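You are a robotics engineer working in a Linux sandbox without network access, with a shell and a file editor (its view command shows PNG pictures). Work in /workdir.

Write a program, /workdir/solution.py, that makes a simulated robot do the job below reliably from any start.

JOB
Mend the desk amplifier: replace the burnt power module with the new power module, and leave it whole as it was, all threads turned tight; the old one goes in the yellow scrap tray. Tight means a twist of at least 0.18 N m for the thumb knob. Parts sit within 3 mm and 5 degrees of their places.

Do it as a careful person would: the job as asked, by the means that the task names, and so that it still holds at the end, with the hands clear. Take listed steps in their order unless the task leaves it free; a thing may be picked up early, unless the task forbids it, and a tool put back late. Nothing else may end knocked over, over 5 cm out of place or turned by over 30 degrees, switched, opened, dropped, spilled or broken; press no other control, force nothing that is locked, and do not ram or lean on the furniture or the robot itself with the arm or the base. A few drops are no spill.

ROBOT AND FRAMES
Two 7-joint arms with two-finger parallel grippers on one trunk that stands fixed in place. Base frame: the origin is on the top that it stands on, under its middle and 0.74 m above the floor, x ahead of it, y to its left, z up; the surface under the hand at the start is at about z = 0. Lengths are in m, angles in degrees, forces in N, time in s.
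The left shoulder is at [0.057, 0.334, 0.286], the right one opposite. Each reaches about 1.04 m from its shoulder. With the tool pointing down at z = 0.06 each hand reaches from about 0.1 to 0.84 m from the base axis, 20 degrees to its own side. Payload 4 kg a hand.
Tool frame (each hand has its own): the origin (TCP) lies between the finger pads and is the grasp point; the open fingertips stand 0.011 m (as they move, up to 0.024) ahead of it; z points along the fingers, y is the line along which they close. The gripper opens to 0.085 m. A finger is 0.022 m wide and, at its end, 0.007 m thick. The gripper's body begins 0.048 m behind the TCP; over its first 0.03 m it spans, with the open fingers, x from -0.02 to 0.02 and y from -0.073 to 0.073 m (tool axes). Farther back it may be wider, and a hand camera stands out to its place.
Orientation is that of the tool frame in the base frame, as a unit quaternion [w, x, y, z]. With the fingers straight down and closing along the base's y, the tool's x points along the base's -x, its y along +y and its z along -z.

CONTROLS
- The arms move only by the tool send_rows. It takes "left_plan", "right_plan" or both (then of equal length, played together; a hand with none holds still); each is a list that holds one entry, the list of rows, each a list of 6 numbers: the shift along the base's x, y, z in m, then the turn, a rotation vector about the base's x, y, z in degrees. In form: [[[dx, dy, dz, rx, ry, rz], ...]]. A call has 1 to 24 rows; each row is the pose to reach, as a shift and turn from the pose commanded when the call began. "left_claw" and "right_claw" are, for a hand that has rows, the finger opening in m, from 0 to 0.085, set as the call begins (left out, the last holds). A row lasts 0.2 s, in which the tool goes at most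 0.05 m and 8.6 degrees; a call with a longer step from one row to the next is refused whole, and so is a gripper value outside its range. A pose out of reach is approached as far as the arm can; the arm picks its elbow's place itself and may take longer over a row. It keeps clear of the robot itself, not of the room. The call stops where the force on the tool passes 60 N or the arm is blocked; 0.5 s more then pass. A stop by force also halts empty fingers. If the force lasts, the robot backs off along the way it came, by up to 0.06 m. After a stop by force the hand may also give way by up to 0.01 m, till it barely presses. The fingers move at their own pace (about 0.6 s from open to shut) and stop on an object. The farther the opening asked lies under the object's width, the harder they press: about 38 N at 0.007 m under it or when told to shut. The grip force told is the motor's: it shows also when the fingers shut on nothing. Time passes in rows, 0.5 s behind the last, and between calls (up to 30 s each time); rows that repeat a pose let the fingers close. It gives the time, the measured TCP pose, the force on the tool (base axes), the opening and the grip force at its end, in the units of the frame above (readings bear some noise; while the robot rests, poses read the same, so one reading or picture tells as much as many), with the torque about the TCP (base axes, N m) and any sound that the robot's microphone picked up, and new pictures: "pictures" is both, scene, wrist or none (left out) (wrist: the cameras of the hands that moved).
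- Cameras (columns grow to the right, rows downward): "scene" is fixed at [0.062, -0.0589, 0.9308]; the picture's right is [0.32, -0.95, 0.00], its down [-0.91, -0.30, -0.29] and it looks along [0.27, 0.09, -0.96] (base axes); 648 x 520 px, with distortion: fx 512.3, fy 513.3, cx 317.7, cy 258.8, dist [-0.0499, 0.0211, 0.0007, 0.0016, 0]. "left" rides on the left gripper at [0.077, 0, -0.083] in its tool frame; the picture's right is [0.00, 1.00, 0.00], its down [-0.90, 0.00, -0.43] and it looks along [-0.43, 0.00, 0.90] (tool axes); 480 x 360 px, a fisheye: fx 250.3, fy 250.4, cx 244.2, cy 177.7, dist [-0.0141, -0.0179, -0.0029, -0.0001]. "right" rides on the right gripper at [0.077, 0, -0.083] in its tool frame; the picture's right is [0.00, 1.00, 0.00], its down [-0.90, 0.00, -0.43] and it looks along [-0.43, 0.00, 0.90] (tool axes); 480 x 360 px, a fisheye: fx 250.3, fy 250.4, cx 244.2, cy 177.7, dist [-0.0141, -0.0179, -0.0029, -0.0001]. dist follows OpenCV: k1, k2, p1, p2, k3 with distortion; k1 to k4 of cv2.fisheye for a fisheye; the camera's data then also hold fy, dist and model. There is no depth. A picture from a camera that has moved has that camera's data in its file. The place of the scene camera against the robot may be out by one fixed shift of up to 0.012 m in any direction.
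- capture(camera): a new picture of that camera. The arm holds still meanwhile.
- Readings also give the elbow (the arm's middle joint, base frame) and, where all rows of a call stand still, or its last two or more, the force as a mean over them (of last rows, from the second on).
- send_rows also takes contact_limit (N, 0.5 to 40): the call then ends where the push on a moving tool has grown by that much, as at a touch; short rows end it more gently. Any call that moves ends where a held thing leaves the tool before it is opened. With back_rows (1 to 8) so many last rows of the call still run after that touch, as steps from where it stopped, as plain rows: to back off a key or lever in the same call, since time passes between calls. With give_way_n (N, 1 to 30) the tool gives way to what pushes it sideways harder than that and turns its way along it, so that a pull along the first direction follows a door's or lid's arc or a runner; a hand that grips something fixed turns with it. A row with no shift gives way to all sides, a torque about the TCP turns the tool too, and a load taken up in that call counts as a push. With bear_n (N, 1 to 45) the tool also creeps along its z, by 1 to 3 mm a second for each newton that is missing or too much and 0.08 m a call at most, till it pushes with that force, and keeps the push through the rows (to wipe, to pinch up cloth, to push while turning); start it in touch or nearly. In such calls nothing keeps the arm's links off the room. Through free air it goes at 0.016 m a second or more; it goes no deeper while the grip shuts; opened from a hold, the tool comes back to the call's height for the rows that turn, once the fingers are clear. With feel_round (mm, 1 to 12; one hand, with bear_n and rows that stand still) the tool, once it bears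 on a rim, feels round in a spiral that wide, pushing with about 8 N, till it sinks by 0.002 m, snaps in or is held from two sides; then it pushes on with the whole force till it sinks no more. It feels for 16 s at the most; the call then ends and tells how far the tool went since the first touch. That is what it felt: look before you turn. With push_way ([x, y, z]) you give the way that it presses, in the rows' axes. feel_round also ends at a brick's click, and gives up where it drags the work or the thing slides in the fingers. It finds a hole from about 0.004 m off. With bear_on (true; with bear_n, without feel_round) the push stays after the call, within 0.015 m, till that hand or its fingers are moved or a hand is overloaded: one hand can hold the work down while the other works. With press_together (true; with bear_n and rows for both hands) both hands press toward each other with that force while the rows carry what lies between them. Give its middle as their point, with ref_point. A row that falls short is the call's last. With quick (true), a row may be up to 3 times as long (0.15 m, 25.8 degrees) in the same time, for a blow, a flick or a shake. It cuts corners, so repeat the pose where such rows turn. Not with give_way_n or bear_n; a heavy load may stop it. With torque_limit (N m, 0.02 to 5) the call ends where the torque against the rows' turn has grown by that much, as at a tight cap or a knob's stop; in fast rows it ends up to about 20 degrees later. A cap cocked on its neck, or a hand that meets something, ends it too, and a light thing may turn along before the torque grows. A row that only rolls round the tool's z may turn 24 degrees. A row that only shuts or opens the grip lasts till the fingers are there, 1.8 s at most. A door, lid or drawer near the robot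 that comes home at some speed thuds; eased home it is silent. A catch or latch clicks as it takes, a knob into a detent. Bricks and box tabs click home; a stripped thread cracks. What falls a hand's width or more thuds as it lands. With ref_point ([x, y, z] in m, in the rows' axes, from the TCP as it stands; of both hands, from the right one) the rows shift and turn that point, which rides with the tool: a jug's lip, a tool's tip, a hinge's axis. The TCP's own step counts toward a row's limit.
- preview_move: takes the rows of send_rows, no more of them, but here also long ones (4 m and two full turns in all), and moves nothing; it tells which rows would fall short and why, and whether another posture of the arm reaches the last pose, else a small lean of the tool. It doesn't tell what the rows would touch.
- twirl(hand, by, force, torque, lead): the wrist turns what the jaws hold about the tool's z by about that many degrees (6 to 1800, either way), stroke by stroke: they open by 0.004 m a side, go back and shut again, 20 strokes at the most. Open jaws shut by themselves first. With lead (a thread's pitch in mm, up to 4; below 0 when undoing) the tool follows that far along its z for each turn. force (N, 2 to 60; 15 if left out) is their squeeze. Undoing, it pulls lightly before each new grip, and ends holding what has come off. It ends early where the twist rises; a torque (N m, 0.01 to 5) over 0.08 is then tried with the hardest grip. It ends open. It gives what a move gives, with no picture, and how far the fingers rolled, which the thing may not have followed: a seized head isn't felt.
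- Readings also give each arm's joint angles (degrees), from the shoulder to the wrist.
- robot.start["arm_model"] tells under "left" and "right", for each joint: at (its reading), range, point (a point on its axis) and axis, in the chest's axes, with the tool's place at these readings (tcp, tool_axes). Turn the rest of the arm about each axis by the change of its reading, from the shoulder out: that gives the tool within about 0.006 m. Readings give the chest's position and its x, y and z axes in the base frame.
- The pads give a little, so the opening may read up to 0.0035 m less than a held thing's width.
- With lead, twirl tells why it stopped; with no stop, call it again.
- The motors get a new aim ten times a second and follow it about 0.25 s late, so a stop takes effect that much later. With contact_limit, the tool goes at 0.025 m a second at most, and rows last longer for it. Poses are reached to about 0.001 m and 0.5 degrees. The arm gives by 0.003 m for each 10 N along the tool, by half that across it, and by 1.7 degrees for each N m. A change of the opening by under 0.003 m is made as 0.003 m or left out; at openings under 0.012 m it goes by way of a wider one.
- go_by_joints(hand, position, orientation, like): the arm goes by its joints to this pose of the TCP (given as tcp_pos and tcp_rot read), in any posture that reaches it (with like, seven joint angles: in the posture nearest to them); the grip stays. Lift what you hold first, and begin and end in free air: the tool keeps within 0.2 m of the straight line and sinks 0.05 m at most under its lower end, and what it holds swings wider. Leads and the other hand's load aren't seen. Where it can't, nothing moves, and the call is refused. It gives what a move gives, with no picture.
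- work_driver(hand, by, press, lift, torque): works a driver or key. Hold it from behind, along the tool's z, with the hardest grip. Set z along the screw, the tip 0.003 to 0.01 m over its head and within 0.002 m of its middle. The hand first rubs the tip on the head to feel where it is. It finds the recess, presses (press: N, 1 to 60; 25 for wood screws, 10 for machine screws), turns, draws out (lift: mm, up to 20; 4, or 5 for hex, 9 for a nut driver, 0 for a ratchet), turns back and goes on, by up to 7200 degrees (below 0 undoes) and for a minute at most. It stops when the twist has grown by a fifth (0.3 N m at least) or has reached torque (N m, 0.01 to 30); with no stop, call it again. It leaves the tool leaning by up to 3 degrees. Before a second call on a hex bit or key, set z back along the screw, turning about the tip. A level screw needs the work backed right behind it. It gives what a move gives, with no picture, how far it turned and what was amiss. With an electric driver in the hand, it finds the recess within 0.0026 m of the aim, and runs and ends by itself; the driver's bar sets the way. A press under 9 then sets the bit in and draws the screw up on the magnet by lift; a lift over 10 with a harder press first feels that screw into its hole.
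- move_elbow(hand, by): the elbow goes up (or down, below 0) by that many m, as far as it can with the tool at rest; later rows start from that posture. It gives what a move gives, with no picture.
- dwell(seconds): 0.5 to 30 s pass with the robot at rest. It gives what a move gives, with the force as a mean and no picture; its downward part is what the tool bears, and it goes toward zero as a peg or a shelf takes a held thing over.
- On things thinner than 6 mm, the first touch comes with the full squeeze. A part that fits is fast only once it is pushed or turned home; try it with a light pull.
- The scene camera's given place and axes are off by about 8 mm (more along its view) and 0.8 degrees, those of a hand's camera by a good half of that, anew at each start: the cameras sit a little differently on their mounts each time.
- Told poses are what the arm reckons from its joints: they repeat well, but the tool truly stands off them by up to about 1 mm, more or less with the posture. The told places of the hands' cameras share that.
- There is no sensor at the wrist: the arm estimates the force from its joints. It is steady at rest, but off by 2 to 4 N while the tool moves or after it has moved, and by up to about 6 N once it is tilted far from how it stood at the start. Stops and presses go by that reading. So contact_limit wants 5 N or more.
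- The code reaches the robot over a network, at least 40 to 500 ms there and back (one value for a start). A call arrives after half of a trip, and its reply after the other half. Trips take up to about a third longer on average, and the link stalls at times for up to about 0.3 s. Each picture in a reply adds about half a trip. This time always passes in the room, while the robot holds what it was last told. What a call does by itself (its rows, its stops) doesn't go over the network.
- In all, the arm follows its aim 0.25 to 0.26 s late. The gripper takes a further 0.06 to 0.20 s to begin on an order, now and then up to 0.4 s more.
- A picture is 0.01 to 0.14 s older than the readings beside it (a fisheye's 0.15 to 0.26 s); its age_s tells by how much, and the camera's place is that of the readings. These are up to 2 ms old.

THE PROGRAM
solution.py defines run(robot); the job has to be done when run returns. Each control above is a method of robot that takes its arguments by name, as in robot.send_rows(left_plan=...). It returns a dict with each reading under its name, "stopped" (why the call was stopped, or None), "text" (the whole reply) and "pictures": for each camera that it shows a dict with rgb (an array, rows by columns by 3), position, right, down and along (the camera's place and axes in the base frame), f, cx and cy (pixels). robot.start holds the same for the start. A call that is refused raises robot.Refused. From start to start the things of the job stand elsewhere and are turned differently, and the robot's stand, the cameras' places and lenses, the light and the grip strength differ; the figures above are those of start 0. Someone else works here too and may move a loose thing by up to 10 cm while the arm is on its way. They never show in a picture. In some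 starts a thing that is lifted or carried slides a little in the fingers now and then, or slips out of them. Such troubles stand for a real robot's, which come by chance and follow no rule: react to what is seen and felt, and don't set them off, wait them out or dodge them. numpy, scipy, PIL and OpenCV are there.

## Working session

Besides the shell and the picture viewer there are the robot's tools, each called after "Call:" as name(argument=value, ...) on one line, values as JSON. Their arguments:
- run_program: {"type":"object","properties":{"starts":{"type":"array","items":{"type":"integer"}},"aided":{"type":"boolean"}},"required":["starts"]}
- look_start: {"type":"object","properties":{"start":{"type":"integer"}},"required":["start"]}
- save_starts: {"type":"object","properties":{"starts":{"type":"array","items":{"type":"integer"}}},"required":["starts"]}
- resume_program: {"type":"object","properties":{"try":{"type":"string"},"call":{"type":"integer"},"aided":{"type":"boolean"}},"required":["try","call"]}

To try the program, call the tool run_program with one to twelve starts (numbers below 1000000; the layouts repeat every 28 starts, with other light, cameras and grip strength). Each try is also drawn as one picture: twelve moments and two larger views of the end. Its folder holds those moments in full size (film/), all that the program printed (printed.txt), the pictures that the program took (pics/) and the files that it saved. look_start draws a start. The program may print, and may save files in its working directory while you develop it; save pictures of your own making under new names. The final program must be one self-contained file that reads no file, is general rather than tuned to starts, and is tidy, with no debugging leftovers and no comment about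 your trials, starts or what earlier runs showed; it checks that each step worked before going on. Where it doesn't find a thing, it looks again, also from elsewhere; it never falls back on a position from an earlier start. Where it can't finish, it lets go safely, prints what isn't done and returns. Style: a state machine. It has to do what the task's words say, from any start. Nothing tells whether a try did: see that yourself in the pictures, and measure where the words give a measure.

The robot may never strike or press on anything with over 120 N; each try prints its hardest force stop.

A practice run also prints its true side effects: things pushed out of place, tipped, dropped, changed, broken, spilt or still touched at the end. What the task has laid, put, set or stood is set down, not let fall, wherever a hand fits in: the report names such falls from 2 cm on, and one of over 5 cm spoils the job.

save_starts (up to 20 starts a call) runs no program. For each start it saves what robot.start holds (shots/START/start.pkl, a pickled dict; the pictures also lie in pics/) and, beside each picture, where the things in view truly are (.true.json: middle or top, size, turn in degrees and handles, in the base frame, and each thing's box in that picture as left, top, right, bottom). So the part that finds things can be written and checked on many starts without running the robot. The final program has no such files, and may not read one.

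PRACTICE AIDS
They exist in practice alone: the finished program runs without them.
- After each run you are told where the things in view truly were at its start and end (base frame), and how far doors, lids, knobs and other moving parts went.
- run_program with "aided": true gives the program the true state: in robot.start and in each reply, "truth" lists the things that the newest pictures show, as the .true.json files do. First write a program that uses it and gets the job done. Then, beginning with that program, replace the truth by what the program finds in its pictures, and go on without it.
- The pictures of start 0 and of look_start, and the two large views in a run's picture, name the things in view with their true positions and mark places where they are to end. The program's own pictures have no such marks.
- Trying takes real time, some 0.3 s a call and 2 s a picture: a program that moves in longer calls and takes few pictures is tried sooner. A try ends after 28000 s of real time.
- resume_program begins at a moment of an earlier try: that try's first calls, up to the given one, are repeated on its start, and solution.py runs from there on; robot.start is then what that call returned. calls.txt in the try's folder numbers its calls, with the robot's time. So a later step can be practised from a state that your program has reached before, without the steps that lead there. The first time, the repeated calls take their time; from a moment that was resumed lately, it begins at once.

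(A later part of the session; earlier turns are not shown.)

```bash
cd /workdir; cat dev/src/40_bench.py
```

```text
# ---------------------------------------------------------------- skills

LAST_LOOK = 0.03        # height above the goal from which the hand looks once more
RUN_IN = 0.025          # the last stretch to a hold, which the hand goes along its fingers


@dataclass
class Fitting:
    """How a part goes onto its seat; heights count from there."""
    closer_looks: tuple         # heights from which to look again on the way down
    approach: float             # the height from which to feel the way
    leeway: float               # how high it may stay and yet be in
    asides: list                # shifts and turns to try where it catches


def ring(radius, count):
    return [(radius * math.cos(angle), radius * math.sin(angle), 0) for angle in np.arange(count) * math.tau / count]


MODULE_FITTING = Fitting((0.05,), 0.02, 0.0055, [(0, 0, 0), *ring(0.0012, 6), *ring(0.0024, 8)])
LID_FITTING = Fitting((), 0.038, 0.0035, [(0, 0, 0), *ring(0.0012, 6), (0, 0, 1), (0, 0, -1)])
KNOB_FITTING = Fitting((), 0.014, 0.0035, [(0, 0, 0), *ring(0.0012, 6), *ring(0.0024, 10)])


class Bench:
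    """The two hands, what is known about the things, and the skills to find and handle them."""

    LOOKOUTS = ((0.19, 0.0, 0.34), (0.2, -0.15, 0.28), (0.2, 0.15, 0.28), (0.22, -0.3, 0.29), (0.22, 0.3, 0.29),
                (0.06, -0.15, 0.24), (0.06, 0.15, 0.24), (0.34, -0.15, 0.3), (0.34, 0.15, 0.3))

    def __init__(self, robot):
        self.link = Link(robot)
        self.case, self.lid, self.knob, self.tray = make_case(), make_lid(), make_knob(), make_tray()
        self.old, self.new = make_burnt_module(), make_module("new module", NOT_RED)
        self.lid.put(LID_SEAT, self.case)
        self.knob.put(KNOB_SEAT, self.case)
        self.old.put(MODULE_SEAT, self.case)
        self.room = Room([self.case, self.tray, self.lid, self.new, self.old, self.knob])
        self.hands = [Hand(self.link, self.room, name) for name in HANDS]
        self.hands[0].other, self.hands[1].other = self.hands[::-1]
        self.overviews = []
        self.last_hold, self.failures = (), Counter()       # holds count by hand and grip, and by their width
        self.taken_spots = []

    def face_of(self, thing):
        """What shows where a thing is: for the amplifier and its parts, the lid or else the open case."""
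        if thing.base is self.case:
            return self.lid if self.lid.carrier is self.case else self.case
        return thing.base

    # Looking

    def look_round(self, hand, spot, yaw=0.0, count=4):
        """Views from one spot, between which only the last joint turns, by quarter turns as far as there is room."""
        stance = hand.stance([pointing_down(*spot, yaw)])
        if not stance.usable:
            return []
        rolls = np.clip(sorted(wrapped(stance.posture[6] + np.arange(0, 360, 90)), key=abs), -168, 168)
        postures = np.array([[*stance.posture[:6], roll] for roll in rolls])
        postures = postures[hand.gaps(postures, hand.other.parked_posture)[:, :4].min(axis=1) > LEAST_GAP][:count]
        views = []
        for posture in sorted(postures, key=lambda posture: posture[6], reverse=bool(hand.posture[6] > 0)):
            hand.travel(posture)
            views.append(hand.look())
        return views

    def survey_from(self, spot):
        return self.look_round(max(self.hands, key=lambda hand: hand.stance([pointing_down(*spot)]).merit), spot)

    def recognise(self, thing, views, near=False):
        """The pose of a thing in these views, where no other thing stands, and the share of edges for it."""
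        grid = Grid(thing.pose[:2, 3], (0.2, 0.2), 0.002) if near else GROUND
        barred = self.room.off_table(grid)
        for other in self.room.standing(but=[thing]):
            barred |= grid.covered_by(other.pose, other.size, 0.005)
        return find(thing, views, grid, thing.pose[2, 3], barred)

    def notice(self, thing, views, near=False):
        """Take over the thing's pose if the views show it; True if they do."""
        face = self.face_of(thing)
        pose = self.recognise(face, views, near)[0] if views else None
        if pose is not None:
            face.seen_at(pose)
        return pose is not None

    def make_out(self, thing, views):
        """Take over the pose of a loose thing, however it lies, after a closer look; True if the views show it."""
        room = self.room.around(thing)
        for middle in map(thing.middle, find_fallen(thing, views, likely_spots(thing, views, room), room)):
            closer = (self.survey_from(middle + [0, 0, 0.14]) + views)[:4]
            for pose in find_fallen(thing, closer, [middle], room):
                thing.seen_at(pose)
                if is_upside_down(thing, closer):
                    thing.seen_at(pose @ thing.lying(180))
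                return True
        return False

    def search(self, thing):
        """Look round the place where the thing was last, then from one lookout after the other."""
        shown_in = self.make_out if thing.grips else self.notice
        x, y, _ = last = thing.pose[:3, 3]
        for spot in ((x, y, 0.2), *sorted(self.LOOKOUTS, key=lambda lookout: np.linalg.norm(lookout - last))):
            views = self.survey_from(spot)
            if views and shown_in(thing, views):
                return
        raise Missing(f"the {thing.name} is nowhere to be seen")

    def calibrate(self, hand, high_views):
        """Find how the hand's camera sits, on the closed amplifier seen from high up and from close by."""
        high = self.lid.pose, high_views
        hand.lens = fit_lens(self.lid, [high])[0]
        low_views = self.look_round(hand, (*self.lid.pose[:2, 3], 0.14), count=3)
        if len(low_views) < 2 or not self.notice(self.case, low_views, near=True):
            raise Trouble("the amplifier was not seen from close by")
        for _ in range(2):
            hand.lens, support = fit_lens(self.lid, [high, (self.lid.pose, low_views)])
        if support < 0.8:
            raise Trouble(f"the views of the {hand.name} camera do not agree")
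        hand.calibrated = True
        self.notice(self.case, low_views, near=True)

    def map_ground(self):
        self.room.open_ground = open_ground(self.overviews, self.room.standing())

    def track(self, hand, thing):
        """Look, and bring the thing's pose up to date; gives the view."""
        view, face = hand.look(), self.face_of(thing)
        both_ends = face.period == 360 and hand.pose[2, 3] > 0.12 and share_shown(view, face, face.pose) > 0.95
        pose, support = fit_near(face, view, face.pose, (0, 180) if both_ends else (0,))
        if support < 0.7:
            pose, support = max((pose, support), self.recognise(face, [view], near=True), key=lambda fit: fit[1])
        if support < 0.55:
            thing.base.lost = True
            raise Trouble(f"the {thing.base.name} is no longer where it was")
        face.seen_at(pose)
        return view

    def confirm(self, hand, thing, tolerance):
        """Look, and make sure that a thing just let go is where it was put."""
        view = self.track(hand, thing)
        if self.face_of(thing) is not thing:
            pose, support = fit_near(thing, view, thing.pose)
            if support < 0.4 or apart(pose, thing.pose) > tolerance:
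                thing.put(levelled(thing.pose, 0.0))
                thing.lost = True
                raise Trouble(f"the {thing.name} is not where it was put")

    def look_at(self, thing):
        """Look straight down on a thing, with whichever hand gets there best."""
        choices = []
        for hand in self.hands:
            for yaw in range(0, 360, 90):
                stance = hand.stance([thing.pose @ pointing_down(z=0.16 - thing.pose[2, 3], yaw=yaw)])
                if stance.usable:
                    choices.append((stance.merit - hand.effort(stance), hand, stance))
        if not choices:
            raise Trouble(f"no hand can get above the {thing.name}")
        _, hand, stance = max(choices, key=lambda choice: choice[0])
        hand.travel(stance.posture)
        return self.track(hand, thing)

    def home_in(self, hand, thing, goal, vantages):
        """Go to each vantage (back, up) from the goal, and look at the thing there until it is seen at rest."""
        for back, up in vantages:
            for _ in range(4):
                aim = goal()
                hand.reach(raised(aim @ upright(x=-back), up))
                self.track(hand, thing)
                if apart(goal(), aim) > 0.02 or turned_apart(goal(), aim) > 20:
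                    raise Moved(f"the {thing.base.name} stands elsewhere now")
                if apart(goal(), aim) < 0.002 and turned_apart(goal(), aim) < 2:
                    break
            else:
                raise Moved(f"the {thing.base.name} does not keep still")

    # Choosing

    def free_spots(self, thing):
        """Merits and poses for a thing on the bare table: not far off, clear of all else and of the lid's spot."""
        free, reserved = self.room.open_ground > 0, []
        if thing is not self.lid and self.lid.carrier is self.case and self.old.carrier is self.case:
            reserved = [(pose, self.lid.size) for _, pose in self.free_spots(self.lid)[:1]]
        for other in self.room.standing(but=[thing] if thing.carrier is None else []):
            free &= ~GROUND.covered_by(other.pose, other.size)
        for hand in self.hands:
            free &= np.linalg.norm(GROUND.points[..., :2] - hand.arm.shoulder[:2], axis=2) > 0.08
        for pose, size in (*reserved, *self.taken_spots):
            free &= ~GROUND.covered_by(pose, size, 0.01)
        clearance = cv2.distanceTransform(np.uint8(free), cv2.DIST_L2, 5) * GROUND.cell
        middles = GROUND.points[::4, ::4].reshape(-1, 3)
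        yaws = np.arange(0, 180, 30)
        gaps = np.array([GROUND.read(clearance, middles[:, None] + placed(upright(yaw=yaw), thing.footprint())).min(1)
                         for yaw in yaws])
        merits = 2 * np.minimum(gaps, 0.04) - 0.25 * np.linalg.norm(middles - self.case.pose[:3, 3], axis=1)
        merits[gaps < 0.008] = -np.inf
        spots, further_turns = [], range(0, 360, 180 if thing.period == 180 else 90)
        while len(spots) < 12 * len(further_turns) and np.isfinite(merits.max()):
            turn, cell = np.unravel_index(merits.argmax(), merits.shape)
            spots += [(merits[turn, cell], upright(*middles[cell], yaws[turn] + more)) for more in further_turns]
            merits[:, np.linalg.norm(middles - middles[cell], axis=1) < 0.035] = -np.inf
        return spots

    def tray_spots(self):
        return [(0.0, self.tray.pose @ upright(z=TRAY_FLOOR, yaw=yaw)) for yaw in range(0, 360, 45)]

    @staticmethod
    def best_spot(hand, thing, offset, spots, touching=()):
        """Of these (merit, pose) pairs, the one to which the hand can best bring a thing held with that offset."""
        best = (-np.inf, None, Stance())
        for merit, pose in spots:
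            goal = pose @ inverse(offset)
            way = [raised(goal @ upright(x=-back), thing.lift(pose)) for back in (thing.stand_off, 0.0)] + [goal]
            stance = hand.stance(way, touching=touching, opening=0.06, load=thing.balls(offset))
            if stance.usable:
                merit += stance.merit - hand.effort(stance) / 2
                best = max(best, (merit, pose, stance), key=lambda choice: choice[0])
        return best

    def best_rest(self, hand, thing, offset, spots, ways):
        """The first of these ways to rest that the hand can bring about at one of the spots; gives pose and stance."""
        for _, way in ways:
            _, pose, stance = self.best_spot(hand, thing, offset, [(merit, spot @ way) for merit, spot in spots])
            if pose is not None:
                return pose, stance
        return None

    def holds(self, thing, pose, grips, **circumstances):
        """Merit, hand, grip and stance for each way in which a hand can come down on a thing in that pose."""
        holds, height = [], max(thing.lift(pose), 0.04)
        for grip in grips:
            goal = pose @ grip.pose
            way = [raised(goal @ upright(z=-RUN_IN * (1 - share)), share * height) for share in (1, 0.2, 0)]
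            way += [goal @ upright(z=-RUN_IN * share) for share in (0.67, 0.33, 0)]
            for hand in self.hands:
                if lean_of(goal) < MOST_LEAN and hand.stance([goal], opening=grip.opening, **circumstances).usable:
                    stance = hand.stance(way, opening=grip.opening, **circumstances)
                    doubt = 0.025 * (self.failures[hand, grip] + self.failures[grip.width])
                    if stance.usable:
                        holds.append((grip.merit + stance.merit - hand.effort(stance) - doubt, hand, grip, stance))
        return holds

    def with_outlook(self, thing, way, spots):
        """The spots, rated also by how well a thing that is laid down that way can then be turned further upright."""
        def rights_it(grip):
            return any(tilt_of(pose) < tilt_of(way) - 40 and lean_of(pose @ grip.pose) < EASY_LEAN
                       for _, pose in thing.ways_to_rest(inverse(grip.pose)))

        def outlook(spot):
            return max([-0.2, *(hold[0] for hold in self.holds(thing, spot @ way, grips, closely=True))])

        grips = [grip for grip in thing.spare_grips if lean_of(way @ grip.pose) < EASY_LEAN and rights_it(grip)]
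        return [(merit + outlook(spot), spot) for merit, spot in spots]

    # Handling

    def fetch(self, thing, spots, touching=()):
        """Get the thing into a hand that can bring it to one of the spots; out of a cramped place, shift it first."""
        if isinstance(thing.carrier, Hand):
            return thing.carrier
        onward = {(hand, grip): self.best_spot(hand, thing, inverse(grip.pose), spots, [thing, *touching])[0]
                  for hand in self.hands for grip in thing.grips}

        def useful_holds(pose):
            return best_first((merit + onward[hand, grip], hand, grip, stance)
                              for merit, hand, grip, stance in self.holds(thing, pose, thing.grips, touching=[thing])
                              if np.isfinite(onward[hand, grip]))

        holds = useful_holds(thing.pose)
        if not holds:
            self.shift(thing, [(merit + hold[0], pose) for merit, pose in self.free_spots(thing)
                               for hold in useful_holds(pose)[:1]])
        return self.pick(thing, *holds[0][1:])

    def shift(self, thing, spots):
        """Move a thing to one of the spots, on the way turning it as near upright as the arm allows; always raises."""
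        was_astray = thing.astray
        moves = [(merit + way[0], hand, grip, stance, way)
                 for merit, hand, grip, stance in self.holds(thing, thing.pose, thing.spare_grips, closely=True)
                 for way in thing.ways_to_rest(inverse(grip.pose))]
        for _, hand, grip, stance, way in best_first(moves):
            if self.best_rest(hand, thing, inverse(grip.pose), spots, [way]):
                spots = self.with_outlook(thing, way[1], spots)
                self.put_aside(self.pick(thing, hand, grip, stance), spots)
                thing.lost = was_astray
                raise Moved(f"the {thing.name} was shifted to where it can be gripped")
        raise Trouble(f"no hand can get at the {thing.name}")

    def pick(self, thing, hand, grip, stance):
        def goal():
            return thing.pose @ grip.pose

        self.last_hold = (hand, grip), grip.width
        hand.set_fingers(grip.opening)
        hand.travel(stance.posture)
        if not thing.astray:
            self.home_in(hand, thing, goal, [(0, thing.lift()), (0, LAST_LOOK)])
        self.come_down(hand, goal(), thing)
        hand.take(thing, grip, thing.pose)
        self.lift_out(hand)
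        return hand

    @staticmethod
    def lift_out(hand):
        """Raise the load, at first slowly, to where it is carried, and see how it sits."""
        height = hand.pose[2, 3] + hand.load.lift()
        hand.rise(hand.pose[2, 3] + 0.02, 0.002)
        hand.rise(height)
        hand.look()

    @staticmethod
    def come_down(hand, goal, thing):
        """Bring the open fingers down round the thing."""
        hand.reach(goal @ upright(z=-RUN_IN))
        if hand.lower(goal, 10, 0.003) and np.linalg.norm((hand.pose - goal)[:3, 3]) > 0.004:
            raise Trouble(f"the fingers met something above the {thing.name}")

    @staticmethod
    def touch_down(hand, goal, pose, leeway):
        """Lower the load until it bears on something; True if it is then within leeway of the pose's height."""
        if not hand.lower(raised(goal, -0.014), 8):
            raise Trouble(f"the {hand.load.name} did not come to rest")
        if hand.load.pose[2, 3] > pose[2, 3] + leeway:
            hand.look()
        return hand.load.pose[2, 3] < pose[2, 3] + leeway

    def set_down(self, hand, pose, carrier=None):
        """Lower the load from above this pose until it rests there, let go and draw back.

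        If it bears too early at one spot after another, it hangs lower in the fingers than was thought.
        """
        thing = hand.load
        goal = pose @ inverse(thing.offset)
        hand.reach(raised(goal, hand.pose[2, 3] - goal[2, 3]))
        hand.lower(raised(goal, 0.012), 10, 0.005)
        if not self.touch_down(hand, goal, pose, 0.008 * (1 + hand.early_landings)):
            hand.early_landings += 1
            self.taken_spots.append((pose, thing.size))
            raise Trouble(f"something lies where the {thing.name} was to go")
        rest = slid_to(pose, thing.pose)
        hand.let_go(rest if carrier is None else inverse(carrier.pose) @ rest, carrier)
        hand.rise(goal[2, 3] + thing.lift(pose))
        if thing.astray:
            raise Moved(f"the {thing.name} was let go before it stood upright")
        self.confirm(hand, thing, 0.015)

    def put_aside(self, hand, preferred=()):
        """Set the load down on the bare table, on one of the preferred spots if the hand gets there."""
        thing = hand.load
        ways = thing.ways_to_rest(thing.offset)
        rest = (self.best_rest(hand, thing, thing.offset, preferred, ways)
                or self.best_rest(hand, thing, thing.offset, self.free_spots(thing), ways))
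        if rest is None:
            raise Trouble(f"there is no free spot for the {thing.name}")
        pose, stance = rest
        try:
            hand.travel(stance.posture)
        except Blocked:
            self.taken_spots.append((pose, thing.size))
            raise
        self.set_down(hand, pose)

    def fit_in(self, thing, fitting, seats):
        """Bring a thing onto one of these seats on the amplifier; gives the hand, which still holds it.

        Where it catches, the hand draws back, looks again and tries a little aside.
        """
        spots = [(0.0, self.case.pose @ seat) for seat in seats]
        hand = self.fetch(thing, spots, [self.case])
        _, pose, stance = self.best_spot(hand, thing, thing.offset, spots, [self.case])
        if pose is None:
            raise Trouble(f"the {hand.name} hand cannot bring the {thing.name} to its place")
        seat = inverse(self.case.pose) @ pose
        hand.travel(stance.posture)
        vantages = [(thing.stand_off, thing.lift(seat)), *((0, up) for up in fitting.closer_looks)]
        for x, y, yaw in [(0, 0, 0), *fitting.asides]:
            def goal():
                return self.case.pose @ seat @ upright(x, y, 0, yaw) @ inverse(thing.offset)

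            self.home_in(hand, self.case, goal, vantages)
            vantages = vantages[-1:]
            height = raised(goal(), vantages[0][1])
            hand.reach(height)
            hand.reach(raised(goal(), fitting.approach))
            if self.touch_down(hand, goal(), seat, fitting.leeway):
                return hand
            hand.rise(height[2, 3])
        raise Trouble(f"the {thing.name} did not go into its place")
```

```bash
cd /workdir; cat dev/src/30_body.py; cat dev/src/10_arm.py
```

```text
# ---------------------------------------------------------------- moving

LEAST_GAP = 0.006


class Link:
    """The robot and its latest reply."""

    def __init__(self, robot):
        self.robot, self.reply = robot, robot.start

    def call(self, control, **arguments):
        try:
            self.reply = getattr(self.robot, control)(**arguments)
        except self.robot.Refused as refusal:
            raise Refusal(f"{control} was refused: {refusal}") from None
        return self.reply


@dataclass
class Stance:
    """How well an arm can work somewhere, and the posture to begin from."""
    merit: float = -np.inf
    gap: float = -np.inf
    posture: np.ndarray = None

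    @property
    def usable(self):
        return self.gap > LEAST_GAP


class Hand:
    """One arm with its gripper and camera."""

    MARGIN = np.array([0.02, 0.02, 0.02, 0.015, 0.015])
    ALLOWANCE = np.array([0.0, 0.0, 0.0, 0.0, 0.02])        # the gap to unknown clutter is reckoned cautiously
    SWIVELS = np.arange(-60.0, 61.0, 10.0)

    def __init__(self, link, room, name):
        self.link, self.room, self.name = link, room, name
        self.arm = Arm(link.reply, name)
        self.other = None
        self.aim = self.pose            # the pose last commanded, from which rows count
        self.lens = None                # the camera's pose in the tool frame
        self.calibrated = False
        self.gripped, self.held_width = None, 0.0       # the load's offset and width when the fingers closed
        self.early_landings = 0         # how often this load has borne on something higher than expected
        self.sounds = ""                # what was heard since the hand last rose
        self.chance = np.random.default_rng(0)

    def reading(self, what):
        return self.link.reply[f"{self.name}_{what}"]

    @property
    def pose(self):
        w, x, y, z = self.reading("tcp_rot")
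        return frame(self.reading("tcp_pos"), Rotation.from_quat([x, y, z, w]).as_matrix())

    @property
    def posture(self):
        return np.array(self.reading("joint angles"))

    @property
    def parked_posture(self):
        return np.append(self.arm.parked()[:6], self.posture[6])

    @property
    def opening(self):
        return self.reading("gripper_width")

    @property
    def load(self):
        return next((thing for thing in self.room.things if thing.carrier is self), None)

    # Planning

    def gaps(self, postures, other_posture, opening=None, load=None, **circumstances):
        """Clearances of this arm in these postures, with what it holds or would hold."""
        if load is None and self.load is not None:
            load = self.load.balls(self.load.offset)
        centres, radii = self.arm.balls(postures, self.opening if opening is None else opening, load)
        others, sizes = self.other.arm.balls(other_posture, self.other.opening)
        return self.room.clearances(centres, radii, (others[0], sizes), **circumstances)

    def _best_of(self, courses, **circumstances):
        """The best of several courses of postures, given as an array: stage, course, joint."""
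        courses = np.array(courses)
        steady = np.all(np.abs(np.diff(courses, axis=0, prepend=courses[:1])) < 100, axis=(0, 2))
        courses = courses[:, steady & (self.arm.slack(courses).min(axis=0) > 0)]
        if not courses.size:
            return Stance()
        gaps = np.array([self.gaps(stage, self.other.parked_posture, **circumstances) for stage in courses]).min(axis=0)
        least = (gaps + self.ALLOWANCE).min(axis=1)
        slack = np.minimum(4 * self.arm.slack(courses), 165 - np.abs(courses[..., ::2]).max(axis=2)).min(axis=0)
        merit = np.minimum(gaps, 0.04).sum(axis=1) + 3 * np.minimum(least - 0.012, 0)
        merit += 2e-3 * np.minimum(slack - 20, 0) - 1e-4 * np.abs(courses[..., 2]).mean(axis=0)
        best = merit.argmax()
        return Stance(merit[best], least[best], courses[0, best])

    def effort(self, stance):
        """What it takes from a stance's merit that this arm must get there and the other one out of the way."""
        moves = stance.posture - self.posture, self.other.parked_posture - self.other.posture
        return 1e-4 * np.abs(moves).max(axis=1).sum()

    def stance(self, goals, **circumstances):
        """How best to hold the elbow while the tool goes through these poses."""
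        return self._best_of([self.arm.solve(goal, self.SWIVELS) for goal in goals], **circumstances)

    def twirl_stance(self, spot, rise, way, **circumstances):
        """How to begin above a spot so that the elbow stays clear through the half-turn strokes of a twirl."""
        stages = []
        for pose in (raised(spot, rise), spot):
            stages.append(self.arm.solve(pose, self.SWIVELS))
            stages[-1][:, 6] = -75 * way * self.arm.signs[6]
        stages = [stage[~np.isnan(stages).any(axis=(0, 2))] for stage in stages]
        if not stages[0].size:
            return Stance()
        for _ in range(9):
            goals = self.arm.chain(stages[-1])[2] @ upright(yaw=20 * way)
            stages.append(self.arm.nearer(self.arm.nearer(stages[-1], goals)[0], goals)[0])
        return self._best_of(stages, **circumstances)

    def _detours(self, a, b, count=150):
        """Postures to go by: the tool pointing down between the two ends and, with empty fingers, any."""
        chance = self.chance
        share = chance.uniform(0, 1, (count, 1))
        between = a + share * (b - a)
        ends = self.arm.chain([a, b])[2][:, :3, 3]
        spots = ends[0] + share * (ends[1] - ends[0]) + chance.normal(0, 0.06, (count, 3))
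        spots[:, 2] = ends[:, 2].min() + chance.uniform(0, 0.25 if self.load is None else 0.1, count)
        vias = self.arm.solve(np.array([pointing_down(*spot) for spot in spots]), chance.normal(0, 25, count))
        vias[:, 6] = between[:, 6]
        if self.load is None:
            vias = np.vstack([vias, between + chance.normal(0, 25, (count, 7))])
        vias = vias[self.arm.slack(vias) > 2]
        return vias[np.argsort(np.linalg.norm(vias - a, axis=1) + np.linalg.norm(vias - b, axis=1))]

    def plan(self, goal):
        """Postures that lead to the goal posture, nowhere much tighter than at the two ends."""
        def gaps(postures):
            return self.gaps(postures, self.other.posture)

        def free(a, b):
            return bool(np.all(gaps(np.linspace(a, b, 2 + int(np.abs(b - a).max() / 3))) >= needed))

        here = self.posture
        for leeway in (0.003, 0.008):
            needed = np.minimum(self.MARGIN, gaps(np.array([here, goal])).min(axis=0)) - leeway
            if free(here, goal):
                return [goal]
            vias = self._detours(here, goal)
            firsts, lasts = [], []
            for via in vias[np.all(gaps(vias) >= needed, axis=1)][:80]:
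                first, last = free(here, via), free(via, goal)
                if first and last:
                    return [via, goal]
                firsts += [via] * first
                lasts += [via] * last
            for first in firsts[:8]:
                for last in lasts[:8]:
                    if free(first, last):
                        return [first, last, goal]
        raise Blocked(f"the {self.name} arm has no free way")

    # Acting

    def travel(self, goal):
        """Go to a posture by the joints, once the other arm is out of the way."""
        self.other.park()
        self._follow(self.plan(goal))

    def park(self):
        if np.abs(self.posture - self.parked_posture).max() > 8:
            self._follow(self.plan(self.parked_posture))

    def _follow(self, postures):
        for posture in postures:
            self._leg(self.posture, posture)

    def _leg(self, a, b, halvings=0):
        """One straight move of the joints, split where the tool would stray far from its own straight line."""
        tools = self.arm.chain(np.linspace(a, b, 11))[2]
        path = tools[:, :3, 3]
        stray = np.linalg.norm(path - np.linspace(path[0], path[-1], 11), axis=1).max()
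        sag = min(path[0, 2], path[-1, 2]) - path[:, 2].min()
        if (stray < 0.13 and sag < 0.03) or halvings == 3:
            x, y, z, w = Rotation.from_matrix(tools[-1, :3, :3]).as_quat()
            try:
                reply = self.link.call("go_by_joints", hand=self.name, position=path[-1].tolist(),
                                       orientation=[w, x, y, z], like=b.tolist())
            except Refusal:
                if halvings == 3:
                    raise
            else:
                self.aim = self.pose if reply["stopped"] else tools[-1]
                self.check_load()
                if reply["stopped"]:
                    raise Trouble(f"the {self.name} arm stopped on its way: {reply['stopped']}")
                return
        self._leg(a, (a + b) / 2, halvings + 1)
        self._leg((a + b) / 2, b, halvings + 1)

    def glide(self, goal, step=0.015, **options):
        """Move the tool in a straight line, by about that step for each row; gives why it stopped short, if it did."""
        start = self.aim
        turn = Rotation.from_matrix(goal[:3, :3] @ start[:3, :3].T).as_rotvec(degrees=True)
        shift = goal[:3, 3] - start[:3, 3]
        count = int(np.clip(math.ceil(max(np.linalg.norm(shift) / step, np.linalg.norm(turn) / 5)), 1, 24))
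        rows = np.linspace(0, [*shift, *turn], count + 1)[1:]
        reply = self.link.call("send_rows", **{f"{self.name}_plan": [rows.tolist()]}, **options)
        stopped = reply["stopped"]
        self.sounds += str(reply.get("heard") or "")
        share = np.clip((self.pose - start)[:3, 3] @ shift / max(shift @ shift, 1e-12), 0, 1) if stopped else 1.0
        self.aim = frame(start[:3, 3] + share * shift, twist([0, 0, 0, *share * turn])[:3, :3] @ start[:3, :3])
        self.check_load()
        return stopped

    def reach(self, goal):
        """Glide through free air, and make sure that the tool gets there."""
        for _ in range(3):
            stopped = self.glide(goal)
            miss = np.linalg.norm(self.pose[:3, 3] - goal[:3, 3])
            if not stopped and miss < 0.0018 and turned_apart(self.pose, goal) < 1:
                return
            self.aim = self.pose
            if stopped or miss > 0.01:
                raise Trouble(f"the {self.name} hand fell short: {stopped or 'out of reach'}")

    def lower(self, goal, force, step=0.0012):
        """Go down toward the goal until the push has grown by that force; True if the tool met something."""
        if self.glide(goal, step, contact_limit=force):
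            return True
        short = self.pose[2, 3] - goal[2, 3]
        if short > 0.002:
            self.glide(raised(goal, short))
        return short > 0.002

    def rise(self, height, step=0.01):
        """Go straight up to that height of the TCP."""
        if self.aim[2, 3] < height - 0.002:
            self.glide(raised(self.aim, height - self.aim[2, 3]), step)
            self.sounds = ""

    def set_fingers(self, opening):
        if abs(opening - self.opening) > 0.003:
            self.glide(self.aim, **{f"{self.name}_claw": opening})

    def take(self, thing, grip, pose):
        """Close the fingers on a thing that has this pose; they draw it to the middle between them."""
        self.set_fingers(max(grip.width - 0.012, 0.0))
        if abs(self.opening - grip.width) > 0.003:
            self.set_fingers(grip.opening)
            raise Trouble(f"the fingers did not close on the {thing.name} as they should")
        x, _, z = placed(inverse(self.pose), (pose @ grip.pose)[:3, 3])
        self.gripped, self.held_width = upright(x=x, z=z) @ inverse(grip.pose), self.opening
        self.early_landings = 0
        thing.put(self.gripped, self)

    def let_go(self, offset, carrier=None):
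        """Open the fingers on the load, which stays with that offset on that carrier."""
        self.load.put(offset, carrier)
        self.set_fingers(self.held_width + 0.018)

    def check_load(self):
        thing = self.load
        slipped = "left the tool" in (self.link.reply["stopped"] or "") or self.opening < self.held_width - 0.005
        if thing is not None and slipped:
            thing.put(levelled(thing.pose, 0.0))
            thing.lost = True
            raise Trouble(f"the {thing.name} slipped out of the fingers")

    def twirl(self, end, most, **options):
        """Twirl for up to so many degrees; gives how far it went, and whether it stopped for the reason given."""
        rolled, stopped = 0.0, None
        while rolled < most and not stopped:
            reply = self.link.call("twirl", hand=self.name, **options)
            self.aim = self.pose
            rolled += abs(reply["fingers rolled"])
            stopped = reply["stopped"] or not reply["fingers rolled"] and "no progress"
        return rolled, end in (stopped or "")

    def look(self):
        """Take a picture, and note from it how the load sits in the fingers."""
        picture = self.link.robot.capture(camera=self.name)["pictures"][self.name]
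        if self.lens is None:
            axes = Rotation.from_matrix(np.column_stack([picture[key] for key in ("right", "down", "along")]))
            self.lens = inverse(self.pose) @ frame(picture["position"], axes.as_matrix())
        view = View(picture, self)
        if self.load is not None:
            offset, support = fit_load(view, self.load, self.gripped)
            if support > 0.4:
                self.load.put(offset, self)
                view.load_pose = self.load.pose
        return view


# ---------------------------------------------------------------- arms and room

class Arm:
    """Kinematics of one arm, for many postures at a time."""

    def __init__(self, start, hand):
        model = start["arm_model"][hand]
        chest = frame(start["chest position"], np.array(start["chest axes"]).T)
        self.rest = np.array(model["at"])
        self.low, self.high = np.array(model["range"]).T
        self.points = placed(chest, model["point"])
        self.axes = unit(np.array(model["axis"]) @ chest[:3, :3].T)
        tool_axes = Rotation.from_matrix(np.array(model["tool_axes"]).T).as_matrix()
        self.tool = chest @ frame(model["tcp"], tool_axes)
        joints, axes, tool = (part[0] for part in self.chain(np.zeros(7)))
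        self.signs = np.sign(axes[np.arange(7), [2, 1, 2, 1, 2, 1, 2]])
        self.shoulder = np.array([*joints[0, :2], joints[1, 2]])
        self.upper, self.fore, self.wrist = np.diff([*joints[[1, 3, 5], 2], tool[2, 3]])
        self.upright_axes = tool[:3, :3]

    def chain(self, postures):
        """Joint places, joint axes and tool poses."""
        turns = np.radians(np.atleast_2d(postures) - self.rest)
        count = len(turns)
        turned, moved = np.tile(np.eye(3), (count, 1, 1)), np.zeros((count, 3))
        joints, axes = np.empty((count, 7, 3)), np.empty((count, 7, 3))
        for i, (point, axis) in enumerate(zip(self.points, self.axes)):
            joints[:, i], axes[:, i] = turned @ point + moved, turned @ axis
            turned = turned @ Rotation.from_rotvec(turns[:, i, None] * axis).as_matrix()
            moved = joints[:, i] - turned @ point
        tools = np.tile(np.eye(4), (count, 1, 1))
        tools[:, :3, :3], tools[:, :3, 3] = turned, moved
        return joints, axes, tools @ self.tool

    def nearer(self, postures, goals):
        """One least-motion step toward the goal poses, and how far off they were."""
        joints, axes, tools = self.chain(postures)
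        spin = goals[:, :3, :3] @ tools[:, :3, :3].transpose(0, 2, 1)
        error = np.hstack([goals[:, :3, 3] - tools[:, :3, 3], Rotation.from_matrix(spin).as_rotvec()])
        jacobian = np.concatenate([np.cross(axes, tools[:, None, :3, 3] - joints), axes], axis=2)
        step = error[:, None] @ np.linalg.pinv(jacobian, rcond=1e-3)
        return postures + np.degrees(step[:, 0]), np.linalg.norm(error, axis=1)

    def solve(self, goals, swivels):
        """Postures for tool poses with the elbow swung aside by the swivels; NaN where there is none."""
        goals = np.broadcast_to(goals, (len(swivels), 4, 4))
        reach = goals[:, :3, 3] - self.wrist * goals[:, :3, 2] - self.shoulder
        span = np.clip(np.linalg.norm(reach, axis=1, keepdims=True), 0.2, self.upper + self.fore - 0.01)
        ahead = unit(reach)
        aside = unit(np.cross([0, 0, 1], ahead))
        swing = np.radians(swivels)[:, None]
        out = np.cos(swing) * np.cross(ahead, aside) + np.sin(swing) * aside
        along = (self.upper ** 2 - self.fore ** 2 + span ** 2) / (2 * span)
        elbow = along * ahead + np.sqrt(self.upper ** 2 - along ** 2) * out
        upper, fore = unit(elbow), unit(span * ahead - elbow)
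        hinge = unit(np.cross(upper, fore))
        at_shoulder = np.stack([np.cross(hinge, upper), hinge, upper], axis=2)
        at_elbow = np.stack([np.cross(hinge, fore), hinge, fore], axis=2)
        at_wrist = at_elbow.transpose(0, 2, 1) @ goals[:, :3, :3] @ self.upright_axes.T
        bend = np.arccos(np.clip(np.sum(upper * fore, axis=1), -1, 1))
        postures = np.degrees(np.column_stack([self._roll_bend_roll(at_shoulder), bend,
                                               self._roll_bend_roll(at_wrist)])) * self.signs
        for _ in range(4):
            postures, miss = self.nearer(postures, goals)
        postures = wrapped(postures)
        postures[(miss > 5e-4) | (self.slack(postures) < 0)] = np.nan
        return postures

    @staticmethod
    def _roll_bend_roll(axes):
        return np.column_stack([np.arctan2(axes[:, 1, 2], axes[:, 0, 2]),
                                np.arccos(np.clip(axes[:, 2, 2], -1, 1)),
                                np.arctan2(axes[:, 2, 1], -axes[:, 2, 0])])

    def slack(self, postures):
        """Degrees left to the nearest joint limit."""
        return np.minimum(postures - self.low, self.high - postures).min(axis=-1)

    def parked(self):
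        """Leaning back with the hand held high, out of the other arm's way."""
        side = np.sign(self.shoulder[1])
        return np.array([-2.0 * side, -25, 0, 70, 0, 70, 0]) * self.signs

    def balls(self, postures, opening, load=None):
        """Centres and radii of balls that cover the arm; the first nine cover foot and upper arm."""
        joints, axes, tools = self.chain(postures)
        shoulder, elbow, wrist = joints[:, 1], joints[:, 3], joints[:, 5]
        links = [(np.broadcast_to([*self.shoulder[:2], z], elbow.shape), 0.047)
                 for z in (0.05, 0.09, 0.13, 0.17, 0.22)]
        links += [(shoulder + t * (elbow - shoulder), r) for t, r in
                  ((0, 0.062), (0.2, 0.052), (0.4, 0.05), (0.6, 0.05), (0.8, 0.055), (1, 0.07))]
        links += [(elbow + t * (wrist - elbow), r) for t, r in
                  ((0.25, 0.055), (0.45, 0.047), (0.65, 0.042), (0.82, 0.045), (1, 0.055))]
        hand = self._hand_balls(opening)
        if load is not None:
            hand = np.vstack([hand, load])
        in_base = hand[:, :3] @ tools[:, :3, :3].transpose(0, 2, 1) + tools[:, None, :3, 3]
        centres = np.concatenate([np.stack([centre for centre, _ in links], axis=1), in_base], axis=1)
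        return centres, np.concatenate([[radius for _, radius in links], hand[:, 3]])

    @staticmethod
    def _hand_balls(opening):
        half, tip = opening / 2, fingertip_lead(opening)
        balls = [(0, 0, z, 0.041) for z in (-0.25, -0.2, -0.16, -0.12)]
        balls += [(0.082, 0, -0.095, 0.022), (0.045, 0, -0.11, 0.022), (-0.04, 0, -0.11, 0.027)]
        for side in (-1, 1):
            balls += [(0.055, side * 0.025, -0.16, 0.025), (0, side * 0.02, -0.08, 0.03),
                      (0, side * 0.053, tip - 0.102, 0.018), (0, side * (half + 0.019), tip - 0.056, 0.015)]
            for x in (-0.006, 0.006):
                balls += [(x, side * (half + 0.003), tip - 0.005, 0.005),
                          (x, side * (half + 0.006), tip - 0.027, 0.007)]
        return np.array(balls)


class Room:
    """What an arm must keep clear of: the stand, walls close beside it, the other arm and the things."""

    SIDE_WALL, BACK_WALL = 0.45, -0.35
    PLATE = Solid((-0.126, 0.07), 0.025, (0.088, 0.11))
    MAST = (((0, 0, 0), (0, 0, 0.05), 0.048),
            ((0, 0, 0.1), (-0.155, 0, 0.75), 0.027),
            ((-0.155, 0, 0.75), (-0.12, 0, 0.9), 0.06))
    CLUTTER_HEIGHT, CLUTTER_SLOPE = 0.27, 0.3

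    def __init__(self, things, open_ground=None):
        self.things, self.open_ground = things, open_ground

    def around(self, thing):
        """The room without that thing, and without those that are lost."""
        return Room([other for other in self.things if other is not thing and not other.lost], self.open_ground)

    def standing(self, but=()):
        """The things whose own place on the table is known."""
        left_out = [thing.base for thing in but]
        return [thing for thing in self.things if thing.carrier is None and not thing.lost and thing not in left_out]

    def fills(self, point):
        """True if one of the things takes up that point; round parts do not count, as the stud goes through others."""
        return any(part.distance(point, thing.pose) < 0.001
                   for thing in self.things for part in thing.parts if not part.rounded)

    def bare_under(self, point):
        """True if none of the things stands on the table below that point."""
        return all(thing.box.distance((*point[:2], 0.003), thing.pose) > 0 for thing in self.things)

    def off_table(self, grid):
        """The cells that lie well beyond the bare table."""
        if self.open_ground is None:
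            return np.zeros(grid.points.shape[:2], bool)
        return GROUND.read(self.open_ground, grid.points) < -0.03

    def clearances(self, centres, radii, other_arm, touching=(), closely=False):
        """Per posture the gap to: left wall, right wall, stand and arms, table and things, unknown clutter.

        Each thing counts as one box unless it is to be touched; to go closely, all count in their true shapes.
        """
        far, size = centres[:, 9:], radii[9:]
        x, y, z = np.moveaxis(far, 2, 0)
        stand = [x - self.BACK_WALL, self.PLATE.distance(far)]
        for a, b, radius in self.MAST:
            way = np.subtract(b, a)
            share = np.clip((far - a) @ way / (way @ way), 0, 1)
            stand.append(np.linalg.norm(far - a - share[..., None] * way, axis=2) - radius)
        stand.append((np.linalg.norm(far[:, :, None] - other_arm[0], axis=3) - other_arm[1]).min(axis=2) - 0.008)
        own = (np.linalg.norm(far[:, :, None] - centres[:, None, :8], axis=3) - radii[:8]).min(axis=2)
        stand.append(own)
        if closely:
            shapes = [part.distance(far, thing.pose) for thing in self.things if not thing.lost for part in thing.parts]
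            things = np.add([z, *shapes], 0.005)
        else:
            things = [z + 0.01] + [thing.box.distance(far, thing.pose) for thing in self.standing(touching)]
        clutter = z - self.CLUTTER_HEIGHT
        if self.open_ground is not None:
            clutter = np.maximum(clutter, GROUND.read(self.open_ground, far) + self.CLUTTER_SLOPE * z)
        gaps = (self.SIDE_WALL - y, self.SIDE_WALL + y, np.min(stand, axis=0), np.min(things, axis=0), clutter)
        return np.stack([(gap - size).min(axis=1) for gap in gaps], axis=1)
```

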